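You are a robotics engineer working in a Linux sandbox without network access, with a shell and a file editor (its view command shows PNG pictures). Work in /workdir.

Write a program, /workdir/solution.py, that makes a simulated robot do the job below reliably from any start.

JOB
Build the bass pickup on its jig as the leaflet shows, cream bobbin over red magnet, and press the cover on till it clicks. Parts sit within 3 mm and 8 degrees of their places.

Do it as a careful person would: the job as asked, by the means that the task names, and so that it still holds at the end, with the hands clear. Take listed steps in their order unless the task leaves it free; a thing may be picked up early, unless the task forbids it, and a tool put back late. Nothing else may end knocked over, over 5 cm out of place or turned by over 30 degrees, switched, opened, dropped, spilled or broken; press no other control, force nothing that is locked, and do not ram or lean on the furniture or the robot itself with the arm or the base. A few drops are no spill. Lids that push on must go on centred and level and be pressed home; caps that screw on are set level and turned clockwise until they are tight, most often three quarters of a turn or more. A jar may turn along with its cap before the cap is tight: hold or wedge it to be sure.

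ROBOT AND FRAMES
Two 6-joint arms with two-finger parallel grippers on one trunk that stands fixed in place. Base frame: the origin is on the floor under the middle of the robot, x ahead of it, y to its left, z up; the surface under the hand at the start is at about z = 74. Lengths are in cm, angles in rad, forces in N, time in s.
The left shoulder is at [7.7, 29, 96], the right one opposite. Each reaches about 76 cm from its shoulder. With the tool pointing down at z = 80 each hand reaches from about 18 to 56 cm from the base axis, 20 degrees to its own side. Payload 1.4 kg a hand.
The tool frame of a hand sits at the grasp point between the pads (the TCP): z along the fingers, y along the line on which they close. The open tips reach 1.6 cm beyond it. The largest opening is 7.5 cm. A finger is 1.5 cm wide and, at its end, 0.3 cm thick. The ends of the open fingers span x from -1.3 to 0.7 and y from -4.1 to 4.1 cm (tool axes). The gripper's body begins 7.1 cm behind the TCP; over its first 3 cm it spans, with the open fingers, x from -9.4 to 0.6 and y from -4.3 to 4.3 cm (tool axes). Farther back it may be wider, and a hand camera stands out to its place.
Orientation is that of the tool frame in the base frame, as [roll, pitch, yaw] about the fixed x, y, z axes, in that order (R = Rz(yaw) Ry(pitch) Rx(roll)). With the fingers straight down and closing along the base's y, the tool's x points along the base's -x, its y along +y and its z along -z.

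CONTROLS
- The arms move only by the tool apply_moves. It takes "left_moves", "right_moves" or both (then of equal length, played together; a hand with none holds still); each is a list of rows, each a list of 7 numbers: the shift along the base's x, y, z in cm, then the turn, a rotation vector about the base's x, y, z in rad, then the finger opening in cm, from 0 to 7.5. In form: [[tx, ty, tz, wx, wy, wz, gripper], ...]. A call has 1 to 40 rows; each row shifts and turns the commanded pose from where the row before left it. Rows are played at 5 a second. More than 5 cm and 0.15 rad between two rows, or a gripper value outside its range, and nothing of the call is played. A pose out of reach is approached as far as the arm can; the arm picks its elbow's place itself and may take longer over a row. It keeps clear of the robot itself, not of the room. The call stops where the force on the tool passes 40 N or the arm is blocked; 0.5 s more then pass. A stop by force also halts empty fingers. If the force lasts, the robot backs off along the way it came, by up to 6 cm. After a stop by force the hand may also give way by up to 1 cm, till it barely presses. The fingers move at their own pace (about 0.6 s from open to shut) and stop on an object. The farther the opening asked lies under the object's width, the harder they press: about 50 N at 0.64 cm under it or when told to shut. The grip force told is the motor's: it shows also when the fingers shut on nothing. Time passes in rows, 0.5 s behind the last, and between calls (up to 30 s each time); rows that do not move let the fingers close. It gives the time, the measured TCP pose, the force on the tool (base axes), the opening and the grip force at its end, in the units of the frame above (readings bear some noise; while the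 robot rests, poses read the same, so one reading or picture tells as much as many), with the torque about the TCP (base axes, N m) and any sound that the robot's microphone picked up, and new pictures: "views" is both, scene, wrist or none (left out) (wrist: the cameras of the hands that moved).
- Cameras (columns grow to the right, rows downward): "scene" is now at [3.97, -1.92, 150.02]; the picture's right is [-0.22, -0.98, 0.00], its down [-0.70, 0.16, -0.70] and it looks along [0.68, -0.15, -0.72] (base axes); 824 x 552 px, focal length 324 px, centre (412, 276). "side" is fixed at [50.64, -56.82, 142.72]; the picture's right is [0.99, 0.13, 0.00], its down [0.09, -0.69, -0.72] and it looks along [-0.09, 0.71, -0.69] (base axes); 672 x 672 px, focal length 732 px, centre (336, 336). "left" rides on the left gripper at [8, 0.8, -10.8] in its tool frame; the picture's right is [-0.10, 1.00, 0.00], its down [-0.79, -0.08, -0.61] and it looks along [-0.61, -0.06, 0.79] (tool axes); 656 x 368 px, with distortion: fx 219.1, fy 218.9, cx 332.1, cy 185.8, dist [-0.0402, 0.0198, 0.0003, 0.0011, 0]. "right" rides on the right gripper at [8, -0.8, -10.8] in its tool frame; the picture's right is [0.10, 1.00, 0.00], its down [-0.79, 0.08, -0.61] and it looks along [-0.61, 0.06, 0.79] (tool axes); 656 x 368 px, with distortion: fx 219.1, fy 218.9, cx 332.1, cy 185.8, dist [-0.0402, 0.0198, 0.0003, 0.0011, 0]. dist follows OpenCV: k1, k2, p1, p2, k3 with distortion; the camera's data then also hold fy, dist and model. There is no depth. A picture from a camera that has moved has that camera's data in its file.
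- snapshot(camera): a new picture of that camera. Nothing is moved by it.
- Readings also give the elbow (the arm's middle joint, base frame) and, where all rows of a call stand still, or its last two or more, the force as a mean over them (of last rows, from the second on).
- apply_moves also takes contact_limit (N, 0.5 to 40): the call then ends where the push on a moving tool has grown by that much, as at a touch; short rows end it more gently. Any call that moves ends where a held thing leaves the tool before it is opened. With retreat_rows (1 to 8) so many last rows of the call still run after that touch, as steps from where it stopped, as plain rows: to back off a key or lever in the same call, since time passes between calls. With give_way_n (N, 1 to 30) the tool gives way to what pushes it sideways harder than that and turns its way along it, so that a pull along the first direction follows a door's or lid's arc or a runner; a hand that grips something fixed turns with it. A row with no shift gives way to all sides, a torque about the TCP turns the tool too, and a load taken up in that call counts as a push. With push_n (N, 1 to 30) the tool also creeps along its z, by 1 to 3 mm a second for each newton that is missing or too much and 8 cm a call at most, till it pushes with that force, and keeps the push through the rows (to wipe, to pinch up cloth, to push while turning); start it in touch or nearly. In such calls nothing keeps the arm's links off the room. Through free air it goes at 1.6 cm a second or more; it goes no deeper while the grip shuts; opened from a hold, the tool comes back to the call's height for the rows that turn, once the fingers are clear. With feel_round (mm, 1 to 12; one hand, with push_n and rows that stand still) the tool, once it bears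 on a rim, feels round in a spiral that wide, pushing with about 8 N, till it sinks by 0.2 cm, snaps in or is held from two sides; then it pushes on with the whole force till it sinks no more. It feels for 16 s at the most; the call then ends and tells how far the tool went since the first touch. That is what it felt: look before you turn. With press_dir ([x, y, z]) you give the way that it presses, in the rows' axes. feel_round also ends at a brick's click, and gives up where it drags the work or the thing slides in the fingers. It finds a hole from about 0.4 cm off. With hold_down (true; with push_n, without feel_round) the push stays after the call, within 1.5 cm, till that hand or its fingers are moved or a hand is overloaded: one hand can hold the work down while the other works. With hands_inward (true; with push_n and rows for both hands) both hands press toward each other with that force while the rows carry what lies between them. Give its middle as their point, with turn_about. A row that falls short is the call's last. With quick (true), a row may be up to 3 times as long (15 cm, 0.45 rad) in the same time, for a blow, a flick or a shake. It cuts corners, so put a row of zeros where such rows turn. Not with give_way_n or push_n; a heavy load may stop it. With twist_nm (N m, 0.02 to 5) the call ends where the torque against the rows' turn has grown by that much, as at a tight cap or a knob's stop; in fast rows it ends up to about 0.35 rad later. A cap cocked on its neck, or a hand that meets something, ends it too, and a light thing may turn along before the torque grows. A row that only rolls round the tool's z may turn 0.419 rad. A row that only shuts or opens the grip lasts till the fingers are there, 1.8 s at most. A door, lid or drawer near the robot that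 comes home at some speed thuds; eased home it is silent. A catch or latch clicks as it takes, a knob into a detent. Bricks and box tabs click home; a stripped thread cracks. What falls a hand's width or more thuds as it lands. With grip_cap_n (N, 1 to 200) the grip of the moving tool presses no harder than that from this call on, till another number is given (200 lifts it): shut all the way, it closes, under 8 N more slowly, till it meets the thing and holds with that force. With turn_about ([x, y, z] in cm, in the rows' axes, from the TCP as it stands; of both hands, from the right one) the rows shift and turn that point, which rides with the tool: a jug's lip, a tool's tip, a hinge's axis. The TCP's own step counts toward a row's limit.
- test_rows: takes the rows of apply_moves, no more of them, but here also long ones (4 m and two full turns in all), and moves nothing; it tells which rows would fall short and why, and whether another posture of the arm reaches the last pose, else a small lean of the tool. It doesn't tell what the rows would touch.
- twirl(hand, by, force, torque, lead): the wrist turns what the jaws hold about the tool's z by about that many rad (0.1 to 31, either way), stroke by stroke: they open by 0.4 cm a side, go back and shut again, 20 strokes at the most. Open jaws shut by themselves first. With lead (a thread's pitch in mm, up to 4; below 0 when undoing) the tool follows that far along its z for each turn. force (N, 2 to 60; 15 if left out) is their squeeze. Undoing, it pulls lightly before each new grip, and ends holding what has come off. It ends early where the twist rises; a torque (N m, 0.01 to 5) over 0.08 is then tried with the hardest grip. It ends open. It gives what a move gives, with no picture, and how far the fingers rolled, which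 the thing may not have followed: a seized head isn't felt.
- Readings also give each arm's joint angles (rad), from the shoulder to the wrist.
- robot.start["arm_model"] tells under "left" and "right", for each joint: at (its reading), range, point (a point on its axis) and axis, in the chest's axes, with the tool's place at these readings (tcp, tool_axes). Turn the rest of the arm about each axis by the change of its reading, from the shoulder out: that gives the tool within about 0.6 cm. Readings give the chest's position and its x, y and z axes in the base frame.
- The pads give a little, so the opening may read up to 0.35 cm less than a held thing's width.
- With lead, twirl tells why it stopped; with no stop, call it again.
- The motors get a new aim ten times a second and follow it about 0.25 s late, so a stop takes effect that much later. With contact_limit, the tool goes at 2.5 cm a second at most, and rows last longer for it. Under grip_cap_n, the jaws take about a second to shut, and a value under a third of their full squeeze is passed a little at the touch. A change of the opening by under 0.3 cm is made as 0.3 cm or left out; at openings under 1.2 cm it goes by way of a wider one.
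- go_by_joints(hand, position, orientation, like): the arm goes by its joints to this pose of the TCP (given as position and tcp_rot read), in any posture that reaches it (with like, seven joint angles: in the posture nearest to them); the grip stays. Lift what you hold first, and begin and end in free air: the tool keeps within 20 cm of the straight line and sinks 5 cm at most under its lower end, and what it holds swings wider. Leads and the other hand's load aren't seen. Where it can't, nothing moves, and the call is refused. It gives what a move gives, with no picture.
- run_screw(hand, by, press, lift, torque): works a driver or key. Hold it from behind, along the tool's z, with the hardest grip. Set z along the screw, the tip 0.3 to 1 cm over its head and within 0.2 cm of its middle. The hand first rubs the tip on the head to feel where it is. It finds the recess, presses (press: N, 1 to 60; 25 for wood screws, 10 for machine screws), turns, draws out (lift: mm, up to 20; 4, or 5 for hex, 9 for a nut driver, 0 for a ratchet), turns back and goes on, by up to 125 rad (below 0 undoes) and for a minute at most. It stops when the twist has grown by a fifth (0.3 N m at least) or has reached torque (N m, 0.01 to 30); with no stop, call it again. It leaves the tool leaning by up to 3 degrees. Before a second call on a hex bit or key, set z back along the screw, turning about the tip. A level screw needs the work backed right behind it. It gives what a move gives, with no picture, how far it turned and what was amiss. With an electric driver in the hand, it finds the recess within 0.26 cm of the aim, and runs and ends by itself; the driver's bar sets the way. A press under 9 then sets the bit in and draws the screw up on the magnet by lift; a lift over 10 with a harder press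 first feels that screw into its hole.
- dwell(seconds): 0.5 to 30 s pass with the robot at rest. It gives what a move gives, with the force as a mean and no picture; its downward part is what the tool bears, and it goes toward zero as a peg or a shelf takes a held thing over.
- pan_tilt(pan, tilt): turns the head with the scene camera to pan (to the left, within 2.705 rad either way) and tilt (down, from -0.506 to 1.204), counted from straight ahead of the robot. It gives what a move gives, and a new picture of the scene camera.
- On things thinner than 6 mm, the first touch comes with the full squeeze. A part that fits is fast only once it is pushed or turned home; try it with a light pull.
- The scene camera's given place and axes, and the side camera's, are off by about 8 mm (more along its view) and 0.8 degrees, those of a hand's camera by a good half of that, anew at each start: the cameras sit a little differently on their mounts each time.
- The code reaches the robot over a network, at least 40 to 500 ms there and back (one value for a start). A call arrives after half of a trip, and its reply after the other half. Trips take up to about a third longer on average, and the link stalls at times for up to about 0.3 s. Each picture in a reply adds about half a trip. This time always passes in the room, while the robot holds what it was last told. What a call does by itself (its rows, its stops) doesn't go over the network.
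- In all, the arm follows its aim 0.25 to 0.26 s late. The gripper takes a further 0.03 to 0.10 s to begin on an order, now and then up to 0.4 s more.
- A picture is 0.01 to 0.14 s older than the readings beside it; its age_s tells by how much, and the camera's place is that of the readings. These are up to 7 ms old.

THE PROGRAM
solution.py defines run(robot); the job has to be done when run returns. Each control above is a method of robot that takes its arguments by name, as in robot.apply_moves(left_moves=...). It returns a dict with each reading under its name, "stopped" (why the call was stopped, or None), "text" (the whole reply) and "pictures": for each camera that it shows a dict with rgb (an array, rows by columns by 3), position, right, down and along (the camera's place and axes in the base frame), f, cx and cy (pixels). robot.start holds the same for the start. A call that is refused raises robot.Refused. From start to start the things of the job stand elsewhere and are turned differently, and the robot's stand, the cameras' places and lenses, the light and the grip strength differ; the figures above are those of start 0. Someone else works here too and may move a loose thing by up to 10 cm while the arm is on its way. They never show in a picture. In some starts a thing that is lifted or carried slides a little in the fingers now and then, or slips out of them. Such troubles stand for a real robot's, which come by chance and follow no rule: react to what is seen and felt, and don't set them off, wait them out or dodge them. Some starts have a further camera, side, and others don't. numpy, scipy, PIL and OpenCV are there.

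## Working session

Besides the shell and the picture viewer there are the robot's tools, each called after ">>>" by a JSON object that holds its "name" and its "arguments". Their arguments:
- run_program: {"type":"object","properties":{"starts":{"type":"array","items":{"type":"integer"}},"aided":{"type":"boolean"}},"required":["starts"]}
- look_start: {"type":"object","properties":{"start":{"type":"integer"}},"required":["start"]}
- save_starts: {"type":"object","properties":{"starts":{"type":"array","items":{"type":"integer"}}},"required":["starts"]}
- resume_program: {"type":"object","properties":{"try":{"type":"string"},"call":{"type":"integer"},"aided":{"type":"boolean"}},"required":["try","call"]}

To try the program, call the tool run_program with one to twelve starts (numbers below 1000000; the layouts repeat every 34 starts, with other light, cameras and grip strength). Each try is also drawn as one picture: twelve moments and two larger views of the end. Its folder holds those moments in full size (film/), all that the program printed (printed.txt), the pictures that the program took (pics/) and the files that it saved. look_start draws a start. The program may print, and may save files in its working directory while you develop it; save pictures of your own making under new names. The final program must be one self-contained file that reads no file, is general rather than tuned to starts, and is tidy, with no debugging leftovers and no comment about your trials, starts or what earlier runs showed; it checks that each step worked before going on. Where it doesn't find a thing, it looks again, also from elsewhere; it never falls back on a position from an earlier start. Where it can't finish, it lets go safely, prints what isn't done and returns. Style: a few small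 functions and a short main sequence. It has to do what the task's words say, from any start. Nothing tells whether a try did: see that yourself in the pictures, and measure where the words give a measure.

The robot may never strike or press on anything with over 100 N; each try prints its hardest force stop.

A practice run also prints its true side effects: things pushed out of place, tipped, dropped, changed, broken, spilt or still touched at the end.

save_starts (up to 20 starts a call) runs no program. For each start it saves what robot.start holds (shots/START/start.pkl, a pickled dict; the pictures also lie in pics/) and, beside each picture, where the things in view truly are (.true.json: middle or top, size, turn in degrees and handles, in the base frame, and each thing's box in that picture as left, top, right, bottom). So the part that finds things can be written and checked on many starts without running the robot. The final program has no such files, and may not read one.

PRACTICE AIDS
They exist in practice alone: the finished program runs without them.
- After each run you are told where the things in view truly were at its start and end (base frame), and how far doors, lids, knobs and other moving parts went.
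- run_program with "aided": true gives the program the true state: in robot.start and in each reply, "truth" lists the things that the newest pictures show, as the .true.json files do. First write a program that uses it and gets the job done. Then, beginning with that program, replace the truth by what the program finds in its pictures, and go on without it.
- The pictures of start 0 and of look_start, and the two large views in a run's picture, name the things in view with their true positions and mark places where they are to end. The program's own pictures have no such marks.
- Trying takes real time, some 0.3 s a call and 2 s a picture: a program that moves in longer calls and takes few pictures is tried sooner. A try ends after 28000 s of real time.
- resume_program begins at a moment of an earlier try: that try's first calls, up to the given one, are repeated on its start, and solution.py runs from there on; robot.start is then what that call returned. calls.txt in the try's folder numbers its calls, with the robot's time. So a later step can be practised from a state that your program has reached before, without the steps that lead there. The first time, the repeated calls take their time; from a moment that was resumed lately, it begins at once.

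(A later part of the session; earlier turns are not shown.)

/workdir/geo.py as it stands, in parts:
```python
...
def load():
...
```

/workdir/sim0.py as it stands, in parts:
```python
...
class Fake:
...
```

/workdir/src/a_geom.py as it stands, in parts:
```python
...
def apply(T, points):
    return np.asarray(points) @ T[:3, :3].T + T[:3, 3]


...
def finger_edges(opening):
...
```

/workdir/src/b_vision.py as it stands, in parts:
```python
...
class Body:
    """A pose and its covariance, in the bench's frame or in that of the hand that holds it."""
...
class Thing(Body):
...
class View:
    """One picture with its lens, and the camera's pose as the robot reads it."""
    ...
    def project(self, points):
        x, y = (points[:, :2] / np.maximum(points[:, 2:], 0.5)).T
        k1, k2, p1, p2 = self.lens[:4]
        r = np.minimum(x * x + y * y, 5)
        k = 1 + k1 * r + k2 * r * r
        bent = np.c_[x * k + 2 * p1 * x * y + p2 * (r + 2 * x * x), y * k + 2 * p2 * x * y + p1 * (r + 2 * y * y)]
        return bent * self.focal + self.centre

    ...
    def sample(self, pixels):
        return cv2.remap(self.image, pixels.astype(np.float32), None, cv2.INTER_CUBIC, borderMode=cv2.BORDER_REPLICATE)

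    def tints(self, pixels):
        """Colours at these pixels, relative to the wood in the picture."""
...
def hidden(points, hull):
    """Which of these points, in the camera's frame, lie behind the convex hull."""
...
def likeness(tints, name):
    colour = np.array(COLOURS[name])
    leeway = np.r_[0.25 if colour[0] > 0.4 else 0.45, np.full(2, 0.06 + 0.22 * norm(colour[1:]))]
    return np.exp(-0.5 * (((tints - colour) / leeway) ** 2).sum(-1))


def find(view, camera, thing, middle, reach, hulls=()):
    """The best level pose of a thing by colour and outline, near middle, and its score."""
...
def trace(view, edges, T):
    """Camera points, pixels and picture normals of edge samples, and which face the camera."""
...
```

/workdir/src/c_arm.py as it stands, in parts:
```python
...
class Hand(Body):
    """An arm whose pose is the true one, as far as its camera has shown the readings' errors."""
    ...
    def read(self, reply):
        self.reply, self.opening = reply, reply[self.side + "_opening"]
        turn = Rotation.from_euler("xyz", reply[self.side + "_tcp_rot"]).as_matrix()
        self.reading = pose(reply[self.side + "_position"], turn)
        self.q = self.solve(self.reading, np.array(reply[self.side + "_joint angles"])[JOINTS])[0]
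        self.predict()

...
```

```bash
cd /workdir; cat src/c_arm.py src/d_job.py dev/hook.py dev/x2.py mk.sh
```

```text
# -------------------------------------------------------------------- arms

JOINTS = [0, 1, 3, 4, 5, 6]
FRICTION = np.array([4.5, 18, 16, 16, 8, 8]) * 1e-3  # how far each joint trails its command
BACKLASH = np.array([2.5, 1.6, 1.2, 2.0, 4.5, 2.0]) * 1e-3
STIFFNESS = np.array([80, 80, 80, 10, 10, 10.0])  # N m per rad
CORNER = np.array([0.55, 0, 1.63])  # the fingertips' corner on the camera's side


def attitude(yaw, lean):
    """Fingers down, the camera behind them as seen along yaw, the tips leant away from it."""
    return spin(2, yaw) @ spin(1, 180 - lean)


def raised(T, height):
    return pose((0, 0, height)) @ T


class Hand(Body):
    """An arm whose pose is the true one, as far as its camera has shown the readings' errors."""

    def __init__(self, robot, side):
        super().__init__()
        self.robot, self.side, self.sign = robot, side, 1 if side == "left" else -1
        model, chest = robot.start["arm_model"][side], np.array(robot.start["chest position"])
        self.q = self.zero = np.array(model["at"])[JOINTS]
        self.limits = (np.array(model["range"])[JOINTS] + np.outer([0.1, 0.1, 0.2, 0.07, 0.1, 0.05], (1, -1))).T
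        self.points, self.axes = np.array(model["point"])[JOINTS] + chest, unit(np.array(model["axis"])[JOINTS])
        self.tool = pose(model["tcp"] + chest, Rotation.from_matrix(np.array(model["tool_axes"]).T).as_matrix())
        self.bias = np.zeros(9)  # six joint offsets and a shift of the base
        self.bias_cov = np.diag([0.025, 0.006, 0.008, 0.035, 0.03, 0.04, 1.5, 1.3, 0.3]) ** 2
        self.sag, self.grip, self.view, self.load = np.zeros(6), 7.5, None, None
        self.read(robot.start)
        self.command = self.q
        self.eye = Body()
        self.eye.pose = inv(self.reading) @ View(robot.start["pictures"][side]).pose
        self.eye.cov = doubt(0.4, 0.4, 0.55, 0.4, 0.4, 0.4)

    def chain(self, q):
        """The tool's pose at these joint angles, and its Jacobian."""
        T, points, axes = np.eye(4), [], []
        for point, axis, angle in zip(self.points, self.axes, q - self.zero):
            points.append(apply(T, point))
            axes.append(T[:3, :3] @ axis)
            turn = cv2.Rodrigues(axis * angle)[0]
            T = T @ pose(point - turn @ point, turn)
        T = T @ self.tool
        return T, np.c_[np.cross(axes, T[:3, 3] - points), axes].T

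    def solve(self, target, q, limits=(-9, 9)):
        """Joint angles as near to the target as the limits allow, and the miss that is left."""
        scale = np.array([1, 1, 1, 12, 12, 12])
        for _ in range(25):
            T, J = self.chain(q)
            miss, J = gap(T, target) * scale, J * scale[:, None]
            if norm(miss) < 1e-3:
                break
            pull = J.T @ miss
            J = J * ~((q <= limits[0]) & (pull < 0) | (q >= limits[1]) & (pull > 0))
            step = np.linalg.solve(J.T @ J + np.eye(6), J.T @ miss)
            q = np.clip(q + step / max(1, abs(step).max() / 0.4), *limits)
        return q, norm(miss)

    def joints(self, target, q=None):
        """The joint readings at which the tool truly is at the target, and the miss."""
        q = np.array([0, 0.9, 1.1, 0.8, 1.57, 0]) if q is None else q
        q, miss = self.solve(pose(-self.bias[6:]) @ target, q + self.bias[:6], self.limits + self.bias[:6])
        return q - self.bias[:6], miss

    def read(self, reply):
        self.reply, self.opening = reply, reply[self.side + "_opening"]
        turn = Rotation.from_euler("xyz", reply[self.side + "_tcp_rot"]).as_matrix()
        self.reading = pose(reply[self.side + "_position"], turn)
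        self.q = self.solve(self.reading, np.array(reply[self.side + "_joint angles"])[JOINTS])[0]
        self.predict()

    def predict(self):
        T, J = self.chain(self.q + self.bias[:6])
        self.pose, self.slopes = pose(self.bias[6:]) @ T, np.c_[J, np.eye(6)[:, :3]]
        self.cov = self.slopes @ self.bias_cov @ self.slopes.T

    def loosen(self, factor=1.0):
        self.bias_cov = self.bias_cov + np.diag(factor * np.r_[BACKLASH, 0.03, 0.03, 0.03]) ** 2
        self.predict()

    def learn(self, seen, cov):
        """Take in a measured pose of the tool."""
        gain = self.bias_cov @ self.slopes.T @ inv(self.cov)
        self.bias_cov = self.bias_cov - gain @ (self.cov - cov) @ gain.T
        for _ in range(2):
            self.bias = self.bias + gain @ gap(self.pose, seen)
            self.predict()

    def play(self, path, grip=None, look=False, **options):
        """Command these joint angles, one set a row. False if the robot cut the move short."""
        self.grip = self.grip if grip is None else float(np.clip(grip, 0, 7.5))
        rows, before = [], self.chain(self.command)[0]
        for q in path:
            after = self.chain(q)[0]
            step = gap(before, after)
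            count = int(max(norm(step[:3]) / 4.8, norm(step[3:]) / 0.145)) + 1
            rows += [[*map(float, step / count), self.grip]] * count
            before = after
        while rows:
            batch, rows = rows[:40], rows[40:]
            if look and not rows:
                options["views"] = "wrist"
            self.read(self.robot.apply_moves(**{self.side + "_moves": batch}, **options))
            shots = self.reply.get("pictures") or {}
            self.view = View(shots[self.side]) if self.side in shots else None
            if self.reply["stopped"] or "out of reach" in self.reply["text"]:
                self.command = self.q
                return False
        self.command = path[-1]
        return True

    def hold(self, rows=1, **options):
        return self.play([self.command] * rows, **options)

    def move(self, *targets, **options):
        """Go along straight lines through the targets."""
        q, path = self.command - self.sag, []
        here = pose(self.bias[6:]) @ self.chain(q + self.bias[:6])[0]
        for target in targets:
            step = gap(here, target)
            count = int(max(norm(step[:3]) / 3.5, norm(step[3:]) / 0.13)) + 1
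            for k in range(count):
                q = self.joints(nudge(here, step * (k + 1) / count), q)[0]
                path.append(q + self.sag)
            here = target
        return self.play(path + path[-1:], **options)

    def strain(self, force):
        """How far the joint commands must lead for the tool to push down with this force."""
        return -force * self.chain(self.q)[1][2] / 100 / STIFFNESS

    def settle(self, target, force=0.0, lift=1.2, **options):
        """Ease down onto the target, always the same way, so that the joints' friction repeats."""
        q = self.joints(target, self.q)[0]
        back = self.joints(raised(target, lift), q)[0] - q
        way = np.where((back < 0) & np.isin(range(6), (1, 2, 3)), -1, 1)
        aim, back = q + self.sag - way * FRICTION, back + 0.008 * way
        path = [aim + back + 2 * way * FRICTION] * 3 + [aim + back * 0.6 ** k for k in range(7)]
        done = self.play(path + [aim + self.strain(force) * k for k in ((0, 0.3, 0.6, 1, 1) if force else (0, 0))], **options)
        if done and not force:
            self.sag = self.sag + 0.8 * np.clip(q - self.q, -0.03, 0.03)
        return done


# ------------------------------------------------------------------- bench

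class Bench:
    def __init__(self, robot):
        self.robot = robot
        self.hands = self.left, self.right = Hand(robot, "left"), Hand(robot, "right")
        kinds = dict(jig="jig", tray="tray", plate="plate", red="magnet", blue="magnet",
                     cream="bobbin", black="bobbin", cover="cover")
        self.things = {name: Thing(name, kind) for name, kind in kinds.items()}
        self.jig, self.tray = self.things["jig"], self.things["tray"]
        self.fixed = [self.jig]

    def park(self, hand):
        """Out of the head camera's way, and high over everything."""
        rest = pose((24, 36 * hand.sign, 102)) @ attitude(0, 0)
        if norm(hand.pose[:3, 3] - rest[:3, 3]) > 4:
            x, y, z = hand.pose[:3, 3]
            if y * hand.sign > 20:
                hand.move(raised(hand.pose, 102 - z), rest)
            else:
                hand.move(raised(hand.pose, max(86 - z, 0)), pose((36, 12 * hand.sign, 100)) @ attitude(0, 0), rest)

    def survey(self, things):
        for hand in self.hands:
            self.park(hand)
        view = View(self.robot.pan_tilt(pan=0, tilt=1.0)["pictures"]["scene"])
        for thing in things:
            rise = dict(plate=1.2, magnet=0.3).get(thing.kind, 0)
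            thing.pose, thing.match = find(view, view.pose, thing, np.array([46, 3, TABLE + thing.size[2] / 2 + rise]), 28)
            thing.cov = doubt(0.6, 0.5, 0.4 if rise else 0.02, 0.2, 0.2, 4)

    def blockers(self, hand):
        own = [Body(hull=hull, holder=hand) for hull in finger_hulls(hand.opening) + [GRIPPER_BODY]]
        return own, [t for t in self.things.values() if t.holder in (None, hand)]

    def look(self, hand, focus=(), search=()):
        """Measure the hand and the things in focus in the hand's newest picture."""
        if hand.view is None:
            hand.hold(look=True)
        hand.loosen()
        own, others = self.blockers(hand)
        guesses = {}
        for thing in search:
            guess, score = find(hand.view, hand.pose @ hand.eye.pose, thing, thing.pose[:3, 3], 8,
                                [apply(inv(hand.eye.pose), b.hull) for b in own])
            if score > 0.25:
                guesses[thing] = guess if guess[:3, 0] @ thing.pose[:3, 0] > 0 else guess @ spin(2, 180)
        things = list(dict.fromkeys([*self.fixed, *focus]))
        found = fit(hand.view, hand, things, own + others, [hand, *focus], guesses)
        if sum(t.match * t.seen for t in things) > 0.4 * sum(t.seen for t in things):
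            hand.learn(*found[hand])
        for thing in focus:
            if thing.match > 0.4:
                thing.pose, thing.cov = found[thing]

    def calibrate(self, hand):
        """Find how the camera sits on the hand from the fingers, and the hand's errors from the jig."""
        x, y, _ = self.jig.pose[:3, 3]
        hand.move(pose((36, 12 * hand.sign, 100)) @ attitude(0, 0),
                  pose((x - 6, y + 6 * hand.sign, 88)) @ attitude(-10 * hand.sign, 15))
        hand.hold(look=True)
        fingers = Body(finger_edges(hand.opening), holder=hand)
        hand.eye.pose = fit(hand.view, hand, [fingers], [], [hand.eye])[hand.eye][0]
        self.look(hand, search=[self.jig])


# ---- development hooks
import pickle, time, sys, copy
np.set_printoptions(precision=2, suppress=True, linewidth=200)
TRACE = open("trace.txt", "w", buffering=1)
DEG = np.array([1, 1, 1, 57.3, 57.3, 57.3])
CALLS = [0, 0.0]
def say(*a): print(f"[{CALLS[0]} {CALLS[1]:.0f}s]", *a, file=TRACE)
class Spy:
    def __init__(s, r): s.r = r; s.start = r.start; s.Refused = r.Refused; s.truth = {}
    def __getattr__(s, n):
        def f(**k):
            o = getattr(s.r, n)(**k); CALLS[0] += 1; CALLS[1] = o.get("time", CALLS[1])
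            odd = [l for l in o["text"].split("\n") if not l.startswith(("time:", "left", "right", "chest", "head pan"))]
            if o["stopped"] or odd: say("  !", n, o["stopped"], " | ".join(odd)[:400])
            if "truth" in o: s.truth = o["truth"]
            return o
        return f
_fit = fit
NFIT = [0]
def fit(view, hand, things, blockers, free, guesses=None):
    state = dict(call=CALLS[0], side=hand.side, hand=(hand.pose, hand.cov), eye=(hand.eye.pose, hand.eye.cov), opening=hand.opening,
                 things=[(getattr(t, "name", "fingers"), t.pose, t.cov, t.holder is hand, t in free, (guesses or {}).get(t)) for t in things],
                 blockers=[(getattr(b, "name", None), b.hull, b.pose, b.holder is hand) for b in blockers])
    r = _fit(view, hand, things, blockers, free, guesses)
    state["out"] = {("hand" if e is hand else getattr(e, "name", "eye")): v for e, v in r.items()}
    pickle.dump(state, open("fits.pkl", "ab"))
    say("  fit", hand.side[0], " ".join(f"{getattr(t,'name','fingers')}:{t.match:.2f}/{t.seen}" for t in things if t.seen),
        " ".join(f"{'hand' if e is hand else getattr(e,'name','eye')}{gap(e.pose, v[0]) * DEG}" for e, v in r.items()))
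    return r
def grasp_pose(thing,yaw,lean,depth,along=0):
    T=thing.pose
    h=heading(T);h+=180*round((yaw-h)/180)
    return level(*(T[:3,3]+UP*(thing.size[2]/2-depth)),h)@pose((along,0,0))@attitude(0,lean)@pose(-CORNER)
def pick(b,H,t,yaw,lean,depth,margin=1.2):
    G=lambda:grasp_pose(t,yaw,lean,depth)
    H.move(raised(H.pose,max(0,83-H.pose[2,3])),raised(G(),6),raised(G(),3.5),grip=t.size[1]+margin,look=True);b.look(H,[t],[t])
    H.settle(raised(G(),depth+.8),look=True);t.cov=t.cov+doubt(.05,.05,.03,.1,.1,.5);b.look(H,[t])
    for i in range(5):
        H.settle(G());e=gap(G(),H.pose)*DEG;say('settle',e)
        if abs(e[2])<.1 and norm(e[:2])<.25:break
    H.hold(4,grip=0,look=True);t.cov=t.cov+doubt(.2,.2,.05,1,1,2);b.look(H,[t])
    say('closed',H.opening,H.reply[H.side+'_grasp_force'],gap(G(),H.pose)*DEG)
    t.pose,t.holder=inv(H.pose)@t.pose,H;t.cov=doubt(.1,.1,.1,1,1,1)
    H.move(raised(H.pose,4),look=True);b.look(H,[t])
def errs(H,t,seat):
    P=H.pose@t.pose;return gap(seat,P)*DEG
def run(robot):
    robot=Spy(robot);b=Bench(robot);b.survey(b.things.values());b.jig.cov*=0
    R=b.right;b.calibrate(R);t=b.things['plate']
    pick(b,R,t,90,35,.7)
    seat=b.jig.pose@pose((0,0,1.125))
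    if seat[:3,0]@(R.pose@t.pose)[:3,0]<0:seat=seat@spin(2,180)
    aim=lambda h,o=(0,0):pose((*o,h))@seat@inv(t.pose)
    def look():t.cov=t.cov+doubt(.05,.05,.05,.5,.5,.5);b.look(R,[t]);return errs(R,t,seat)
    R.move(aim(4),aim(2.5),look=True);say('hover',look())
    for i in range(2):R.settle(aim(1.5),look=True);say('hover',look())
    for o in[(0,0),(0,0),(0,0),(.1,0),(-.1,0),(0,.1),(0,-.1),(.2,0),(-.2,0),(0,.2),(0,-.2),(0,0)]:
        R.settle(aim(1.5,o));R.settle(aim(.8,o),force=2,look=True);say('LAND',o,look(),R.reply['right_wrist_force'])
        R.move(raised(R.pose,2))
    for o in[(.2,0),(0,.2),(-.2,-.2),(0,0)]:
        R.settle(aim(1.5,o));R.settle(aim(.8,o),force=1,look=True);say('pre',o,look())
        R.hold(2,push_n=6,feel_round=4,press_dir=[0,0,-1],look=True);say('FEEL',look(),R.reply['right_wrist_force'])
        R.command=R.q+R.sag;R.move(raised(R.pose,3));say('after',(R.q-R.command+R.sag)*1e3)
        R.settle(aim(1.5,o));R.settle(aim(1.5,o))
#!/bin/sh
cd /workdir; cat src/*.py dev/hook.py "$@" > solution.py; python3 -m py_compile solution.py
```

```bash
cd /workdir; cat sim0.py t5.py t6.py mont.py; ls runs/010_start0 runs/010_start0/pics | head -40
```

```text
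import pickle,glob,re,json
for f in sorted(glob.glob('src/*.py')):exec(open(f).read())
np.set_printoptions(precision=2,suppress=True,linewidth=200)
class Fake:
    def __init__(s,n):s.start=pickle.load(open(f'shots/{n}/start.pkl','rb'))
import pickle,json,glob,time
for f in('a_geom','b_vision'):exec(open(f'src/{f}.py').read())
np.set_printoptions(precision=2,suppress=True,linewidth=160)
SIZES['amplifier']=(14.5,3.5,4.5);EDGES['amplifier']=EDGES['tray']
KIND=dict(jig='jig',tray='tray',plate='plate',red='magnet',blue='magnet',cream='bobbin',black='bobbin',cover='cover',amplifier='amplifier')
Z=dict(jig=75,tray=74.575,plate=75.325,red=74.6,blue=74.6,cream=74.6,black=74.6,cover=75.05,amplifier=76.25)
NM=dict(plate='brass base plate',red='red bar magnet',blue='blue bar magnet',cream='cream bobbin',black='black bobbin',cover='bass pickup cover')
def truth(n):
    tr=[]
    for cam in('scene','side','left','right'):tr+=json.load(open(f'shots/{n}/pics/000_{cam}.true.json'))['things']
    tr={t['name']:t for t in tr};o={k:(np.array(tr[v]['centre']),tr[v]['yaw'],tr[v]['tilt']) for k,v in NM.items()}
    o['jig']=(np.array([53.5,-1,75]),90,0);o['tray']=(np.array([54,-16,74.6]),0,0);o['amplifier']=(np.array([42.7,25.2,76]),0,0);return o
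if __name__=='__main__':
  C={k:[] for k in KIND}
  for d in sorted(glob.glob('runs/008_start*')):
    n=int(d.split('start')[1]);tr=truth(n)
    L=pickle.load(open(d+'/log.pkl','rb'));v=View([e for e in L if e[0]=='pic'][0][2]['pictures']['scene']);s='';t0=time.time()
    for k in KIND:
        t=Thing(k,KIND[k]);T,sc=find(v,v.pose,t,np.array([46,3,Z[k]]),28)
        e=T[:2,3]-tr[k][0][:2]
        if k=='jig':e0=e;s+=f'{e0}'
        s+=f' {k[:3]} {sc:.2f} {norm(e-e0):.1f}/{(heading(T)-tr[k][1]+90)%180-90:.0f}'
        P=np.array([[a*t.size[0],b*t.size[1],0 if t.kind in('magnet','cover') else t.size[2]/2] for a in np.linspace(-.4,.4,15) for b in np.linspace(-.35,.35,5)])
        C[k].append(np.median(v.tints(v.project(apply(inv(v.pose)@T,P))[None])[0],0))
    print(n,s,round(time.time()-t0,1))
  for k in C:print(k,np.mean(C[k],0),np.std(C[k],0),COLOURS[k])
from t5 import *
def draw(v,hand,things,z=1):
    im=cv2.resize(np.clip(v.image,0,255).astype(np.uint8)[...,::-1],None,fx=z,fy=z,interpolation=cv2.INTER_CUBIC)
    for t in things:
        T=inv(hand.eye.pose)@(np.eye(4) if t.holder is hand else inv(hand.pose))@t.pose
        _,uv,_,ok=trace(v,t.edges,T)
        for u in uv[ok]:cv2.circle(im,tuple(np.round(((u+.5)*z-.5)*16).astype(int)),10,(0,255,0),-1,cv2.LINE_AA,4)
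    return im
MOUNT=dict(left=pose((7.98,.78,-10.8),Rotation.from_matrix([[-.098,-.787,-.609],[.995,-.077,-.06],[0,-.612,.791]]).as_matrix()),right=pose((7.96,-.77,-10.78),Rotation.from_matrix([[.097,-.787,-.609],[.995,.077,.059],[0,-.612,.791]]).as_matrix()))
def reading(o,h):return pose(o[h+'_position'],Rotation.from_euler('xyz',o[h+'_tcp_rot']).as_matrix())
if __name__=='__main__':
  C={k:[] for k in KIND};DATA=[]
  for d in sorted(glob.glob('runs/008_start*')):
    n=int(d.split('start')[1]);tr=truth(n);ims=[]
    L=[e for e in pickle.load(open(d+'/log.pkl','rb')) if e[0]=='pic'][1:]
    W={k:Thing(k,KIND[k]) for k in KIND if k!='amplifier'}
    for k,t in W.items():t.pose=level(*tr[k][0][:2],Z[k] if k not in('red','blue') else tr[k][0][2],tr[k][1])
    for h in('left','right'):
        P=[(View(e[2]['pictures'][h]),e[2]) for e in L if e[1]==h]
        Ms=[inv(reading(o,h))@v.pose for v,o in P];M=pose(np.mean([m[:3,3] for m in Ms],0),Rotation.from_matrix([m[:3,:3] for m in Ms]).mean().as_matrix())
        hand=Body();hand.eye=Body();s=f'{n} {h} '
        for v,o in P[:2]+P[-2:]:
            hand.eye.pose=MOUNT[h];hand.eye.cov=doubt(.3,.3,.55,.4,.4,.4)
            f=Body(finger_edges(o[h+'_opening']),holder=hand);r=fit(v,hand,[f],[],[hand.eye])
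            s+=f'{gap(MOUNT[h],r[hand.eye][0])*[1,1,1,57,57,57]} {f.match:.2f}'
            if v is P[0][0]:E=r[hand.eye][0]
        if n in(0,15,16):print(s)
        hand.eye.pose=E;bl=[Body(hull=x,holder=hand) for x in finger_hulls(7.5)+[GRIPPER_BODY]];s='';last=np.zeros(6)
        for v,o in P:
            R=v.pose@inv(M);hand.pose=nudge(R,last);hand.cov=doubt(1.2,1.2,1.2,3,3,3) if v is P[0][0] else doubt(.7,.7,.7,2.5,2.5,2.5);t0=time.time()
            cam=hand.pose@E;hulls=[apply(inv(E),b.hull) for b in bl];G={}
            for k in('jig','tray','plate'):
                g,sc=find(v,cam,W[k],W[k].pose[:3,3],6,hulls)
                if abs((heading(g)-heading(W[k].pose)+90)%360-90)>90:g=g@spin(2,180)
                if sc>.35:G[W[k]]=g
            th=[W[k] for k in W if k not in('red','blue')]
            for t in th[1:]:t.cov=doubt(.05,.05,.03,.1,.1,.5)
            r=fit(v,hand,th,bl+th,[hand]+th[1:],G);hand.pose,hand.cov=r[hand];last=gap(R,hand.pose)
            s+=f' {len(G)}:{max(t.match for t in th):.2f}/{sum(t.match*t.seen for t in th)/sum(t.seen for t in th):.2f}'
            DATA.append((n,h,np.array(o[h+'_joint angles']),R,hand.pose,hand.cov,sum(t.match*t.seen for t in th)/sum(t.seen for t in th)))
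            ims.append(draw(v,hand,th))
            for k,t in W.items():
                Pp=np.array([[a*t.size[0],b*t.size[1],0 if t.kind in('magnet','cover') else t.size[2]/2] for a in np.linspace(-.4,.4,15) for b in np.linspace(-.35,.35,5)])
                X=apply(inv(hand.pose@E)@t.pose,Pp);ok=v.inside(v.project(X))
                for x in hulls:ok&=~hidden(X,x)
                if ok.mean()>.7:C[k].append(np.median(v.tints(v.project(X[ok])[None])[0],0))
        print(n,h,s,round(time.time()-t0,1))
    cv2.imwrite(f'/tmp/o{n}.png',np.vstack([np.hstack((ims+[ims[0]*0]*2)[i:i+3]) for i in(0,3,6,9)]))
  for k in W:print(k,np.median(C[k],0),np.percentile(C[k],3,0),np.percentile(C[k],97,0))
  pickle.dump(DATA,open('err.pkl','wb'))
import cv2,sys,glob,numpy as np,os
# mont.py out cols scale [x0,y0,x1,y1|-] files...
out,cols,sc,crop=sys.argv[1],int(sys.argv[2]),float(sys.argv[3]),sys.argv[4]
ims=[]
for f in sys.argv[5:]:
    im=cv2.imread(f)
    if crop!='-':
        x0,y0,x1,y1=map(int,crop.split(','));im=im[y0:y1,x0:x1]
    im=cv2.resize(im,None,fx=sc,fy=sc,interpolation=cv2.INTER_CUBIC if sc>1 else cv2.INTER_AREA)
    cv2.putText(im,os.path.basename(f)[:-4],(3,14),0,.5,(0,255,0),1)
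    ims.append(im)
h=max(i.shape[0] for i in ims);w=max(i.shape[1] for i in ims)
ims=[cv2.copyMakeBorder(i,0,h-i.shape[0],0,w-i.shape[1],0) for i in ims]
while len(ims)%cols: ims.append(np.zeros_like(ims[0]))
cv2.imwrite(out,np.vstack([np.hstack(ims[i:i+cols]) for i in range(0,len(ims),cols)]))
runs/010_start0:
calls.txt
film
film.png
fits.pkl
pics
printed.txt
solution.py
trace.txt

runs/010_start0/pics:
000_left.json
000_left.png
000_right.json
000_right.png
000_scene.json
000_scene.png
000_side.json
000_side.png
004_scene.json
004_scene.png
007_right.json
007_right.png
008_right.json
008_right.png
009_right.json
009_right.png
012_right.json
012_right.png
013_right.json
013_right.png
015_right.json
015_right.png
016_right.json
016_right.png
018_right.json
018_right.png
021_right.json
021_right.png
025_right.json
```

```bash
cd /workdir; cat runs/010_start0/calls.txt | cut -c1-150 | head -12; cat runs/010_start0/pics/007_right.json; df -h /workdir | tail -1; du -sh runs
cat > ov.py <<'E'
# ov.py rundir zoom crop cols idx... : overlay of logged fits (idx = call numbers as in trace)
import sys,os
exec(open('sim0.py').read())
from PIL import Image
def fits(d):
    L=[];f=open(d+'/fits.pkl','rb')
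    try:
        while 1:L.append(pickle.load(f))
    except EOFError:pass
    return L
def pic(d,s):
    if 'png' in s:
        sh=dict(s['shot']);sh['rgb']=cv2.imdecode(s['png'],1);return View(sh)
    calls=sorted({(x['call']) for x in fits(d) if x['side']==s['side']})
    p=sorted(glob.glob(f"{d}/pics/*_{s['side']}.png"))[1+calls.index(s['call'])]
    j=json.load(open(p[:-3]+'json'));j['rgb']=np.array(Image.open(p).convert('RGB'));return View(j)
KIND=dict(jig='jig',tray='tray',plate='plate',red='magnet',blue='magnet',cream='bobbin',black='bobbin',cover='cover')
def rebuild(s,after=False):
    H=Body();H.eye=Body();H.pose,H.cov=s['hand'];H.eye.pose,H.eye.cov=s['eye'];H.opening=s['opening'];H.side=s['side']
    th=[];free=[H];G={};by={}
    for n,p,c,held,fr,g in s['things']:
        t=Thing(n,KIND.get(n,'pole')) if n!='fingers' else Body(finger_edges(s['opening']));t.name=n
        t.pose,t.cov,t.holder=p,c,H if held else None;th.append(t);by[n]=t
        if fr:free.append(t)
        if g is not None:G[t]=g
    bl=[]
    for n,h,p,held in s['blockers']:
        b=by.get(n) or Body(hull=h,holder=H if held else None);b.pose=p if n not in by else b.pose;bl.append(b)
    if after:
        for k,(p,c) in s['out'].items():
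            (H if k=='hand' else H.eye if k=='eye' else by[k]).pose=p
    return H,th,bl,free,G
def draw(v,H,th,bl,z=1,crop=None,gain=1):
    im=cv2.resize(np.clip(v.image*gain,0,255).astype(np.uint8)[...,::-1],None,fx=z,fy=z,interpolation=cv2.INTER_CUBIC)
    cam=lambda t:inv(H.eye.pose)@(np.eye(4) if t.holder is H else inv(H.pose))@t.pose
    for t in th:
        P,uv,_,ok=trace(v,t.edges,cam(t))
        for b in bl:
            if b is not t:ok[ok]=~hidden(P[ok],apply(cam(b),b.hull))
        for u in uv[ok]:cv2.circle(im,tuple(np.round(((u+.5)*z-.5)*16).astype(int)),12,(0,255,0) if t.holder is None else (255,0,255),-1,cv2.LINE_AA,4)
    if crop:x0,y0,x1,y1=[int(c*z) for c in crop];im=im[y0:y1,x0:x1]
    return im.copy()
def sheet(ims,cols,out='m0.png'):
    while len(ims)%cols:ims.append(0*ims[0])
    cv2.imwrite(out,np.vstack([np.hstack(ims[i:i+cols]) for i in range(0,len(ims),cols)]))
if __name__=='__main__':
    z=float(sys.argv[1]);crop=None if sys.argv[2]=='-' else list(map(int,sys.argv[2].split(',')));ims=[]
    for a in sys.argv[4:]:
        if not a.lstrip('-').isdigit():d='runs/'+a.replace(':','_start');L=fits(d);continue
        s=[x for x in L if x['call']==abs(int(a))][-1];H,th,bl,_,_=rebuild(s,True)
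        im=draw(pic(d,s),H,th if int(a)>0 else [],bl,z,crop);cv2.putText(im,a,(3,14),0,.5,(0,255,0),1);ims.append(im)
    sheet(ims,int(sys.argv[3]))
E
python3 ov.py 2.2 150,80,510,330 2 010:0 6 13 010:15 6 15
```

```text
1 3.0 s apply_moves
2 5.4 s apply_moves
3 6.6 s pan_tilt
4 13.3 s apply_moves
5 14.0 s apply_moves
6 17.8 s apply_moves
7 20.9 s apply_moves
8 24.0 s apply_moves
9 25.6 s apply_moves
10 26.8 s apply_moves
11 29.0 s apply_moves
12 32.1 s apply_moves
{"position": [36.93, -10.2, 96.85], "right": [-0.2553, 0.9668, -0.0132], "down": [0.5816, 0.1645, 0.7966], "along": [0.7724, 0.1958, -0.6043], "f": 219.1, "cx": 332.1, "cy": 185.8, "fy": 218.9, "dist": [-0.0402, 0.0198, 0.0003, 0.0011, 0], "model": "radial", "age_s": 0.025}/dev/vda        252G  2.5G   79G   3% /
417M	runs
```

View /workdir/m0.png

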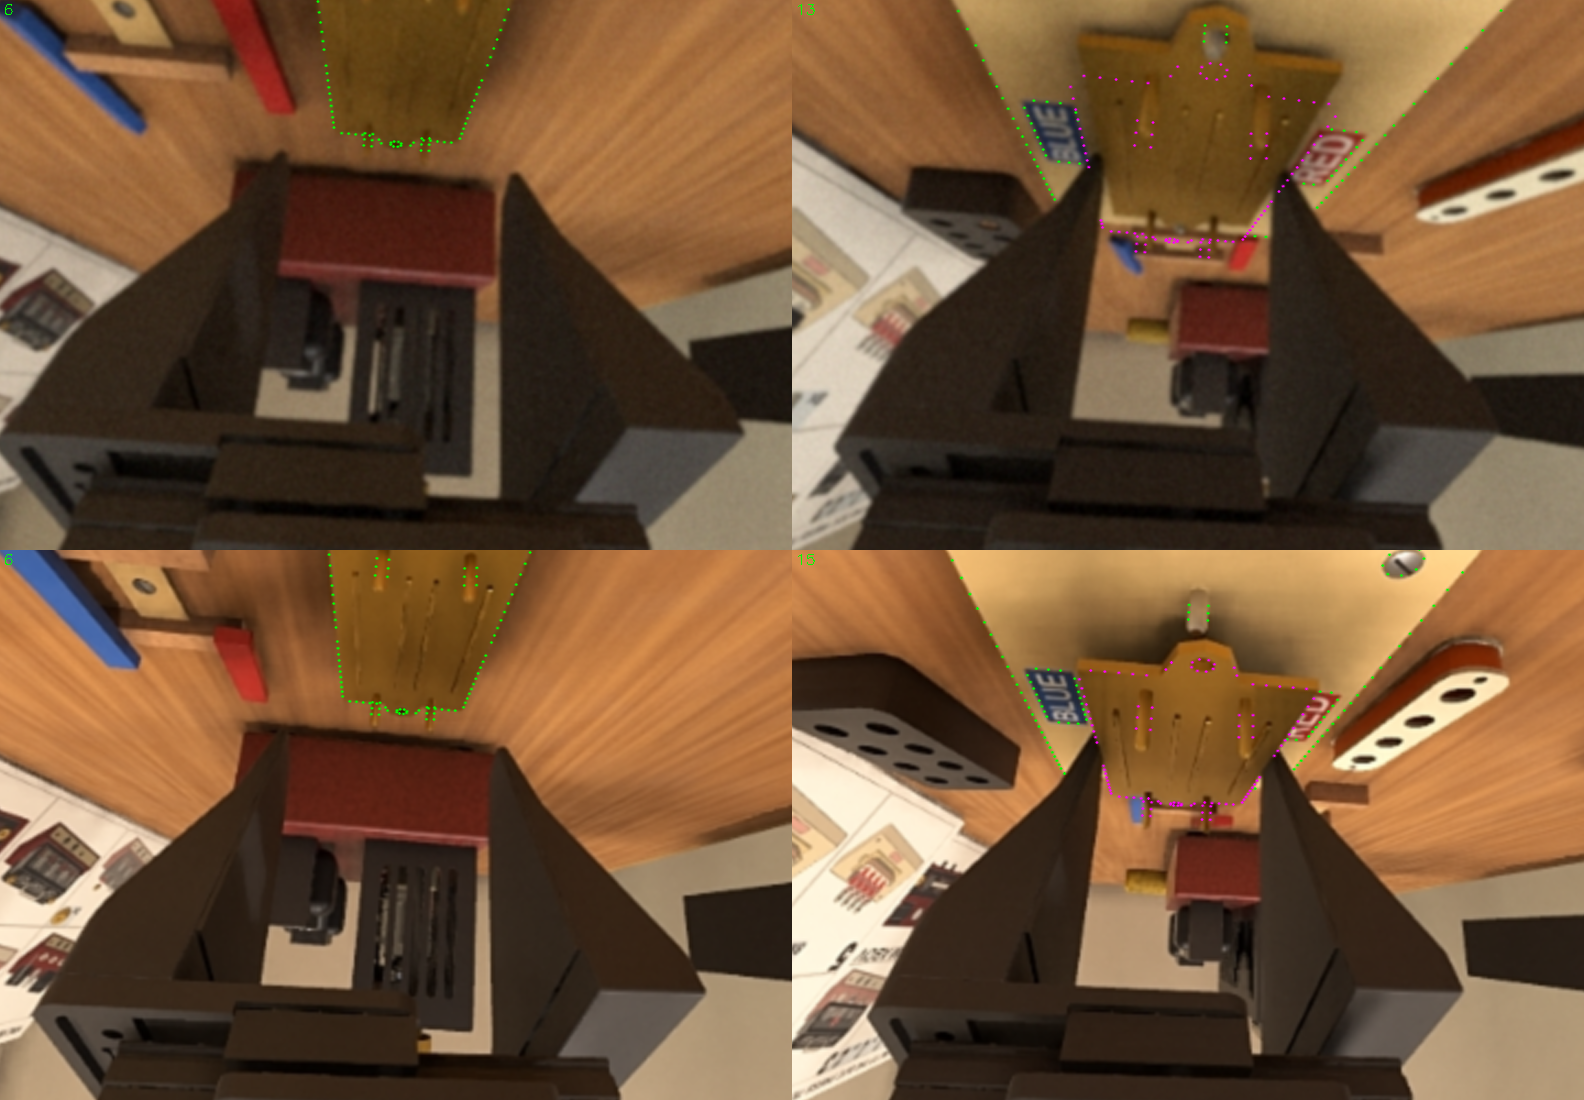

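```bash
cd /workdir; python3 mont.py m0.png 1 3.5 200,110,600,330 runs/010_start15/pics/004_scene.png; python3 mont.py m1.png 3 2.6 270,110,470,300 shots/3/pics/000_side.png shots/16/pics/000_side.png shots/26/pics/000_side.png shots/28/pics/000_side.png shots/4/pics/000_side.png shots/30/pics/000_side.png; ls shots/3/pics; python3 -c "
import json;print(json.dumps([{k:v for k,v in t.items() if k in('name','centre','size','yaw','tilt')} for t in json.load(open('shots/0/pics/000_side.true.json'))['things'] if 'pole' not in t['name']]))"
```

```text
000_left.json
000_left.png
000_left.true.json
000_right.json
000_right.png
000_right.true.json
000_scene.json
000_scene.png
000_scene.true.json
000_side.json
000_side.png
000_side.true.json
[{"name": "brass base plate", "centre": [44.0, 14.2, 76.0], "size": [11.4, 5.0, 1.6], "yaw": -90.0, "tilt": 0}, {"name": "red bar magnet", "centre": [49.1, 15.8, 74.3], "size": [7.2, 1.2, 0.6], "yaw": -86.0, "tilt": 0}, {"name": "cream bobbin", "centre": [41.9, 0.9, 74.6], "size": [8.6, 2.1, 1.2], "yaw": -107.0, "tilt": 0}, {"name": "blue bar magnet", "centre": [56.3, 18.0, 74.5], "size": [7.2, 1.2, 0.6], "yaw": -84.0, "tilt": 26}, {"name": "black bobbin", "centre": [39.3, -10.3, 74.6], "size": [8.6, 2.1, 1.2], "yaw": -103.0, "tilt": 0}, {"name": "bass pickup cover", "centre": [63.1, 11.3, 75.0], "size": [9.1, 4.8, 2.1], "yaw": -88.0, "tilt": 0}, {"name": "thumb nut", "centre": [42.1, 27.9, 89.7], "size": [2.4, 2.3, 1.4], "yaw": -90.0, "tilt": 0}, {"name": "rectifier valve", "centre": [42.1, 32.0, 82.6], "size": [3.2, 3.2, 8.2], "yaw": -90.0, "tilt": 0}]
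```

View /workdir/m0.png

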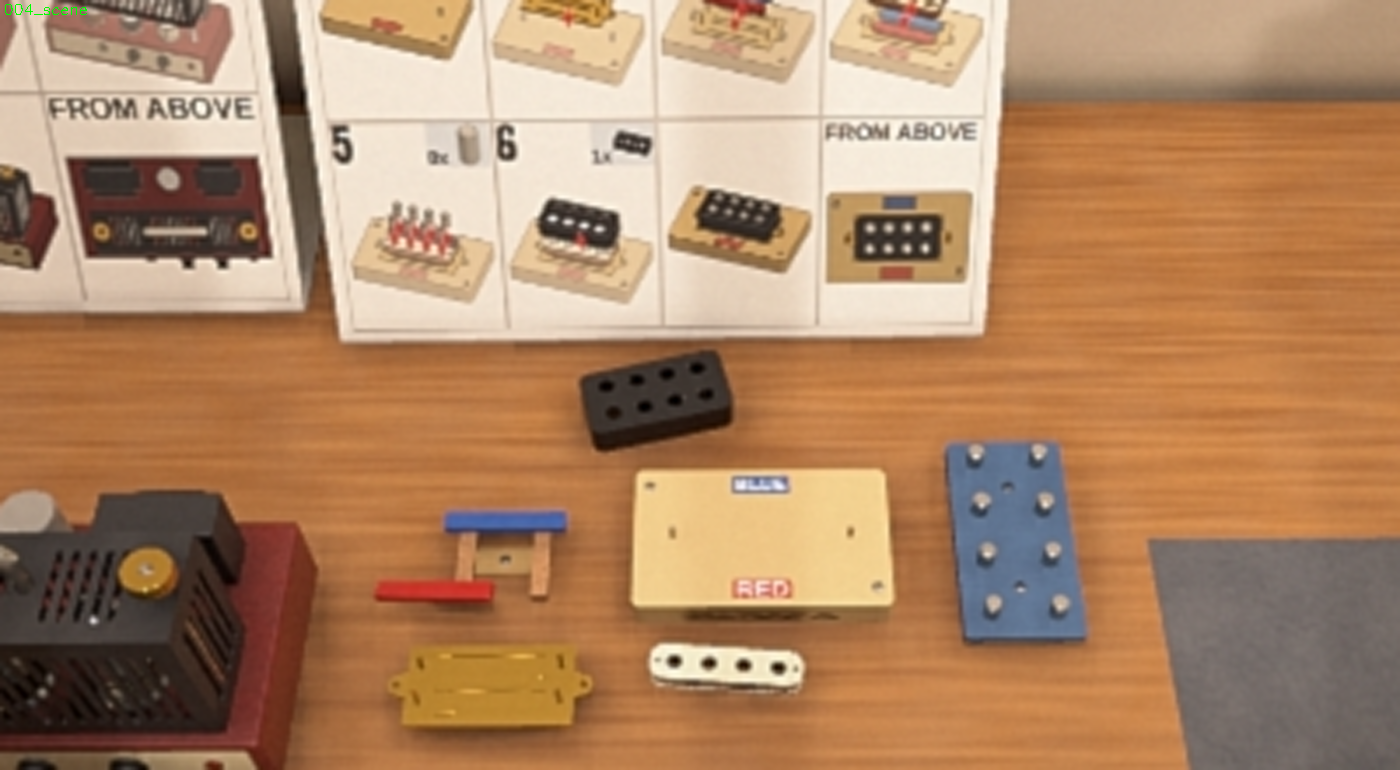

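View /workdir/m1.png

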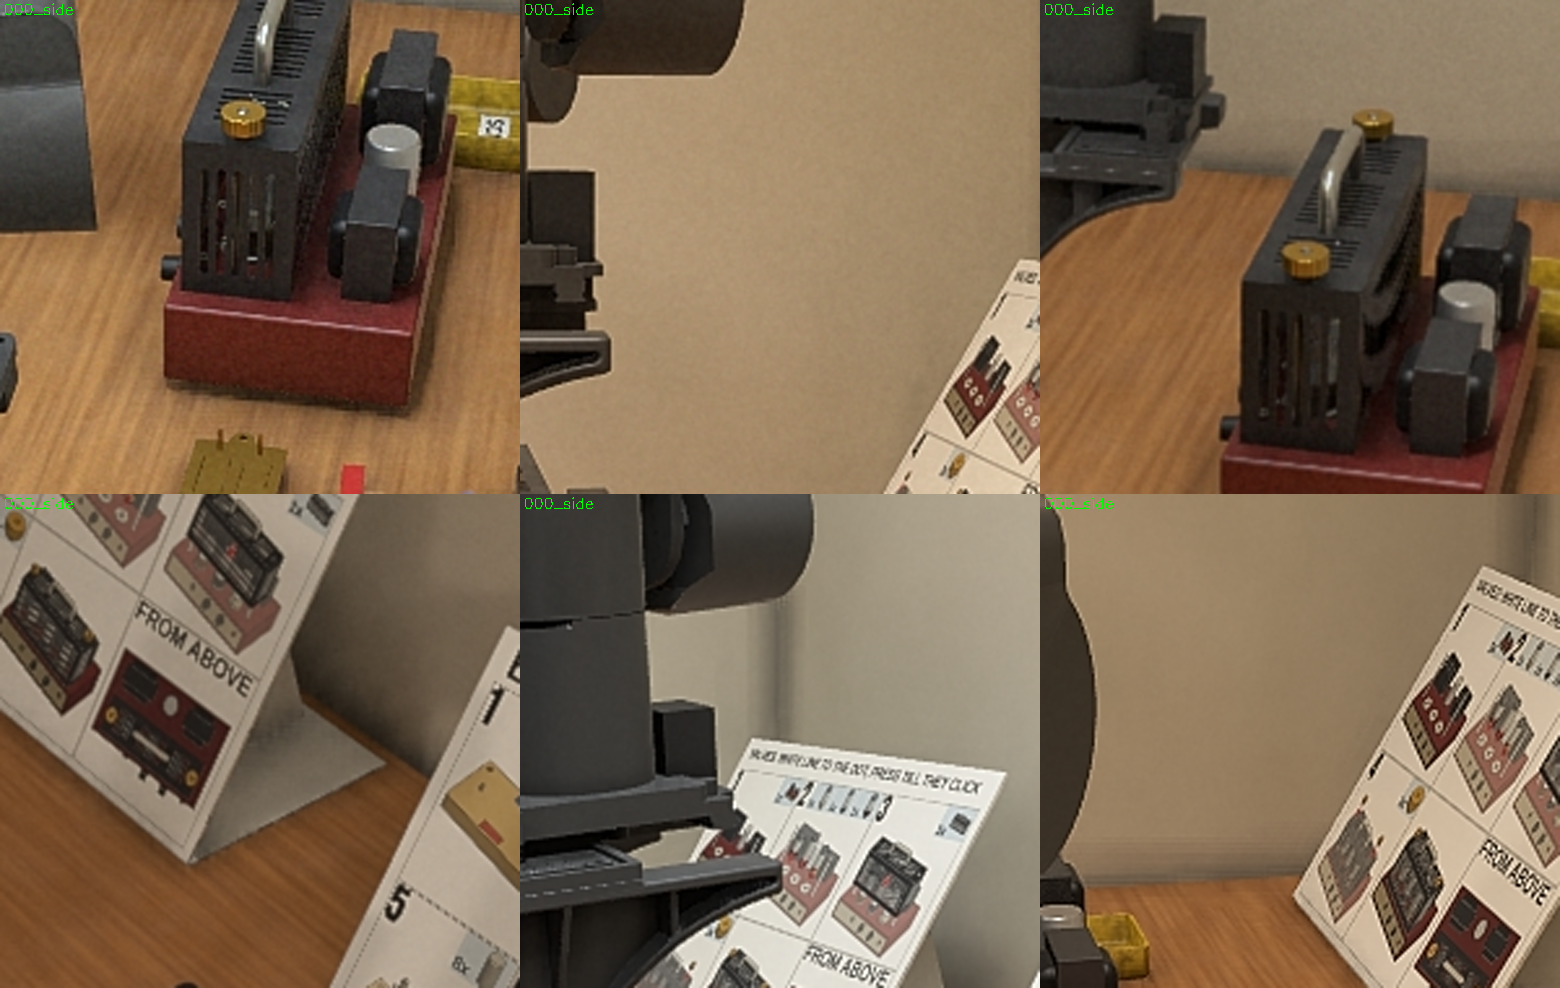

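```bash
cd /workdir; cat > t9.py <<'E'
exec(open('sim0.py').read())
from PIL import Image
H=Hand(Fake(0),'left');print(np.degrees(H.limits));print(apply(inv(H.tool),H.points));print(H.axes@H.tool[:3,:3])
ims=[]
for p in sorted(glob.glob('runs/008_start*/pics/*_scene.png')+glob.glob('runs/009_start*/pics/*_scene.png')):
    if '/000_' in p:continue
    j=json.load(open(p[:-3]+'json'));j['rgb']=np.array(Image.open(p).convert('RGB'));v=View(j)
    xs,ys=np.arange(22,66,.25),np.arange(-55,55,.25)
    g=np.stack(np.meshgrid(xs,ys,[78],indexing='ij'),-1)[:,:,0]
    px=v.project(apply(inv(v.pose),g.reshape(-1,3))).reshape(len(xs),-1,2)
    a=(likeness(v.tints(px),'amplifier')>.3).astype(np.uint8)
    a=cv2.morphologyEx(a,cv2.MORPH_OPEN,np.ones((3,3)))
    n,lab,st,_=cv2.connectedComponentsWithStats(a);k=1+st[1:,4].argmax();P=g[lab==k]
    J=find(v,v.pose,Thing('jig','jig'),np.array([46,3,75.]),28)[0][:3,3]-(53.5,-1,75)
    print(p[5:16],P.min(0)[:2]-J[:2],P.max(0)[:2]-J[:2],sorted(st[1:,4])[-3:],J[:2])
    im=v.sample(px)[...,::-1].clip(0,255).astype(np.uint8);im[lab==k]=(0,255,0);ims.append(im[::-1,::-1][:,:220])
cv2.imwrite('m0.png',np.vstack([np.hstack(ims[i:i+5]) for i in(0,5)]))
E
python3 t9.py
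```

```text
[[-142.27  -82.27   13.46  -83.99    7.73 -115.14]
 [ 167.27  112.27  163.54   83.99  172.27  115.14]]
[[ 24.39  17.21   5.26]
 [ 22.77  16.21   1.13]
 [ 17.37  12.75 -24.49]
 [ -4.37  -0.06 -24.02]
 [ -7.8   -2.01 -16.62]
 [ -4.39  -0.01 -13.09]]
[[-0.02 -0.    1.  ]
 [-0.51  0.86 -0.01]
 [-0.51  0.86 -0.01]
 [-0.51  0.86 -0.01]
 [-0.86 -0.51  0.  ]
 [-0.   -0.   -1.  ]]
008_start0/ [38.8  25.15] [52.8  48.65] [np.int32(942)] [-0.3 -0.4]
008_start15 [38.6 25. ] [52.85 47.5 ] [np.int32(945)] [-1.1  0. ]
008_start16 [39.   25.45] [53.25 48.2 ] [np.int32(930)] [ 2.5 -0.2]
008_start22 [38.9  25.25] [52.9 49.5] [np.int32(984)] [0.1 2. ]
008_start26 [39.3 24.9] [52.8 30.9] [np.int32(21), np.int32(199), np.int32(661)] [-0.3 -0.4]
008_start28 [38.8 24.9] [53.3 48.4] [np.int32(15), np.int32(969)] [0.7 0.6]
008_start29 [39.2 25.2] [53.2 47.7] [np.int32(12), np.int32(909)] [ 0.3 -1.2]
008_start3/ [38.55 25.1 ] [52.55 48.1 ] [np.int32(948)] [-0.3  0.4]
008_start30 [38.85 24.6 ] [53.1 48.6] [np.int32(1013)] [-0.1  0.4]
008_start31 [39.65 24.65] [53.15 37.4 ] [np.int32(93), np.int32(752)] [1.1 0.6]
008_start32 [37.8 25.7] [52.8 51.2] [np.int32(1035)] [ 0.7 -0.2]
008_start6/ [39.   24.65] [52.75 38.15] [np.int32(111), np.int32(741)] [-0.5 -0.4]
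009_start0/ [38.8 24.9] [52.8  48.65] [np.int32(946)] [-0.3 -0.4]
009_start15 [38.6 25. ] [52.85 47.5 ] [np.int32(928)] [-1.1  0. ]
009_start29 [39.2 25.2] [53.2  47.45] [np.int32(950)] [ 0.3 -1.2]
009_start3/ [38.55 25.1 ] [52.55 48.35] [np.int32(957)] [-0.3  0.4]
```

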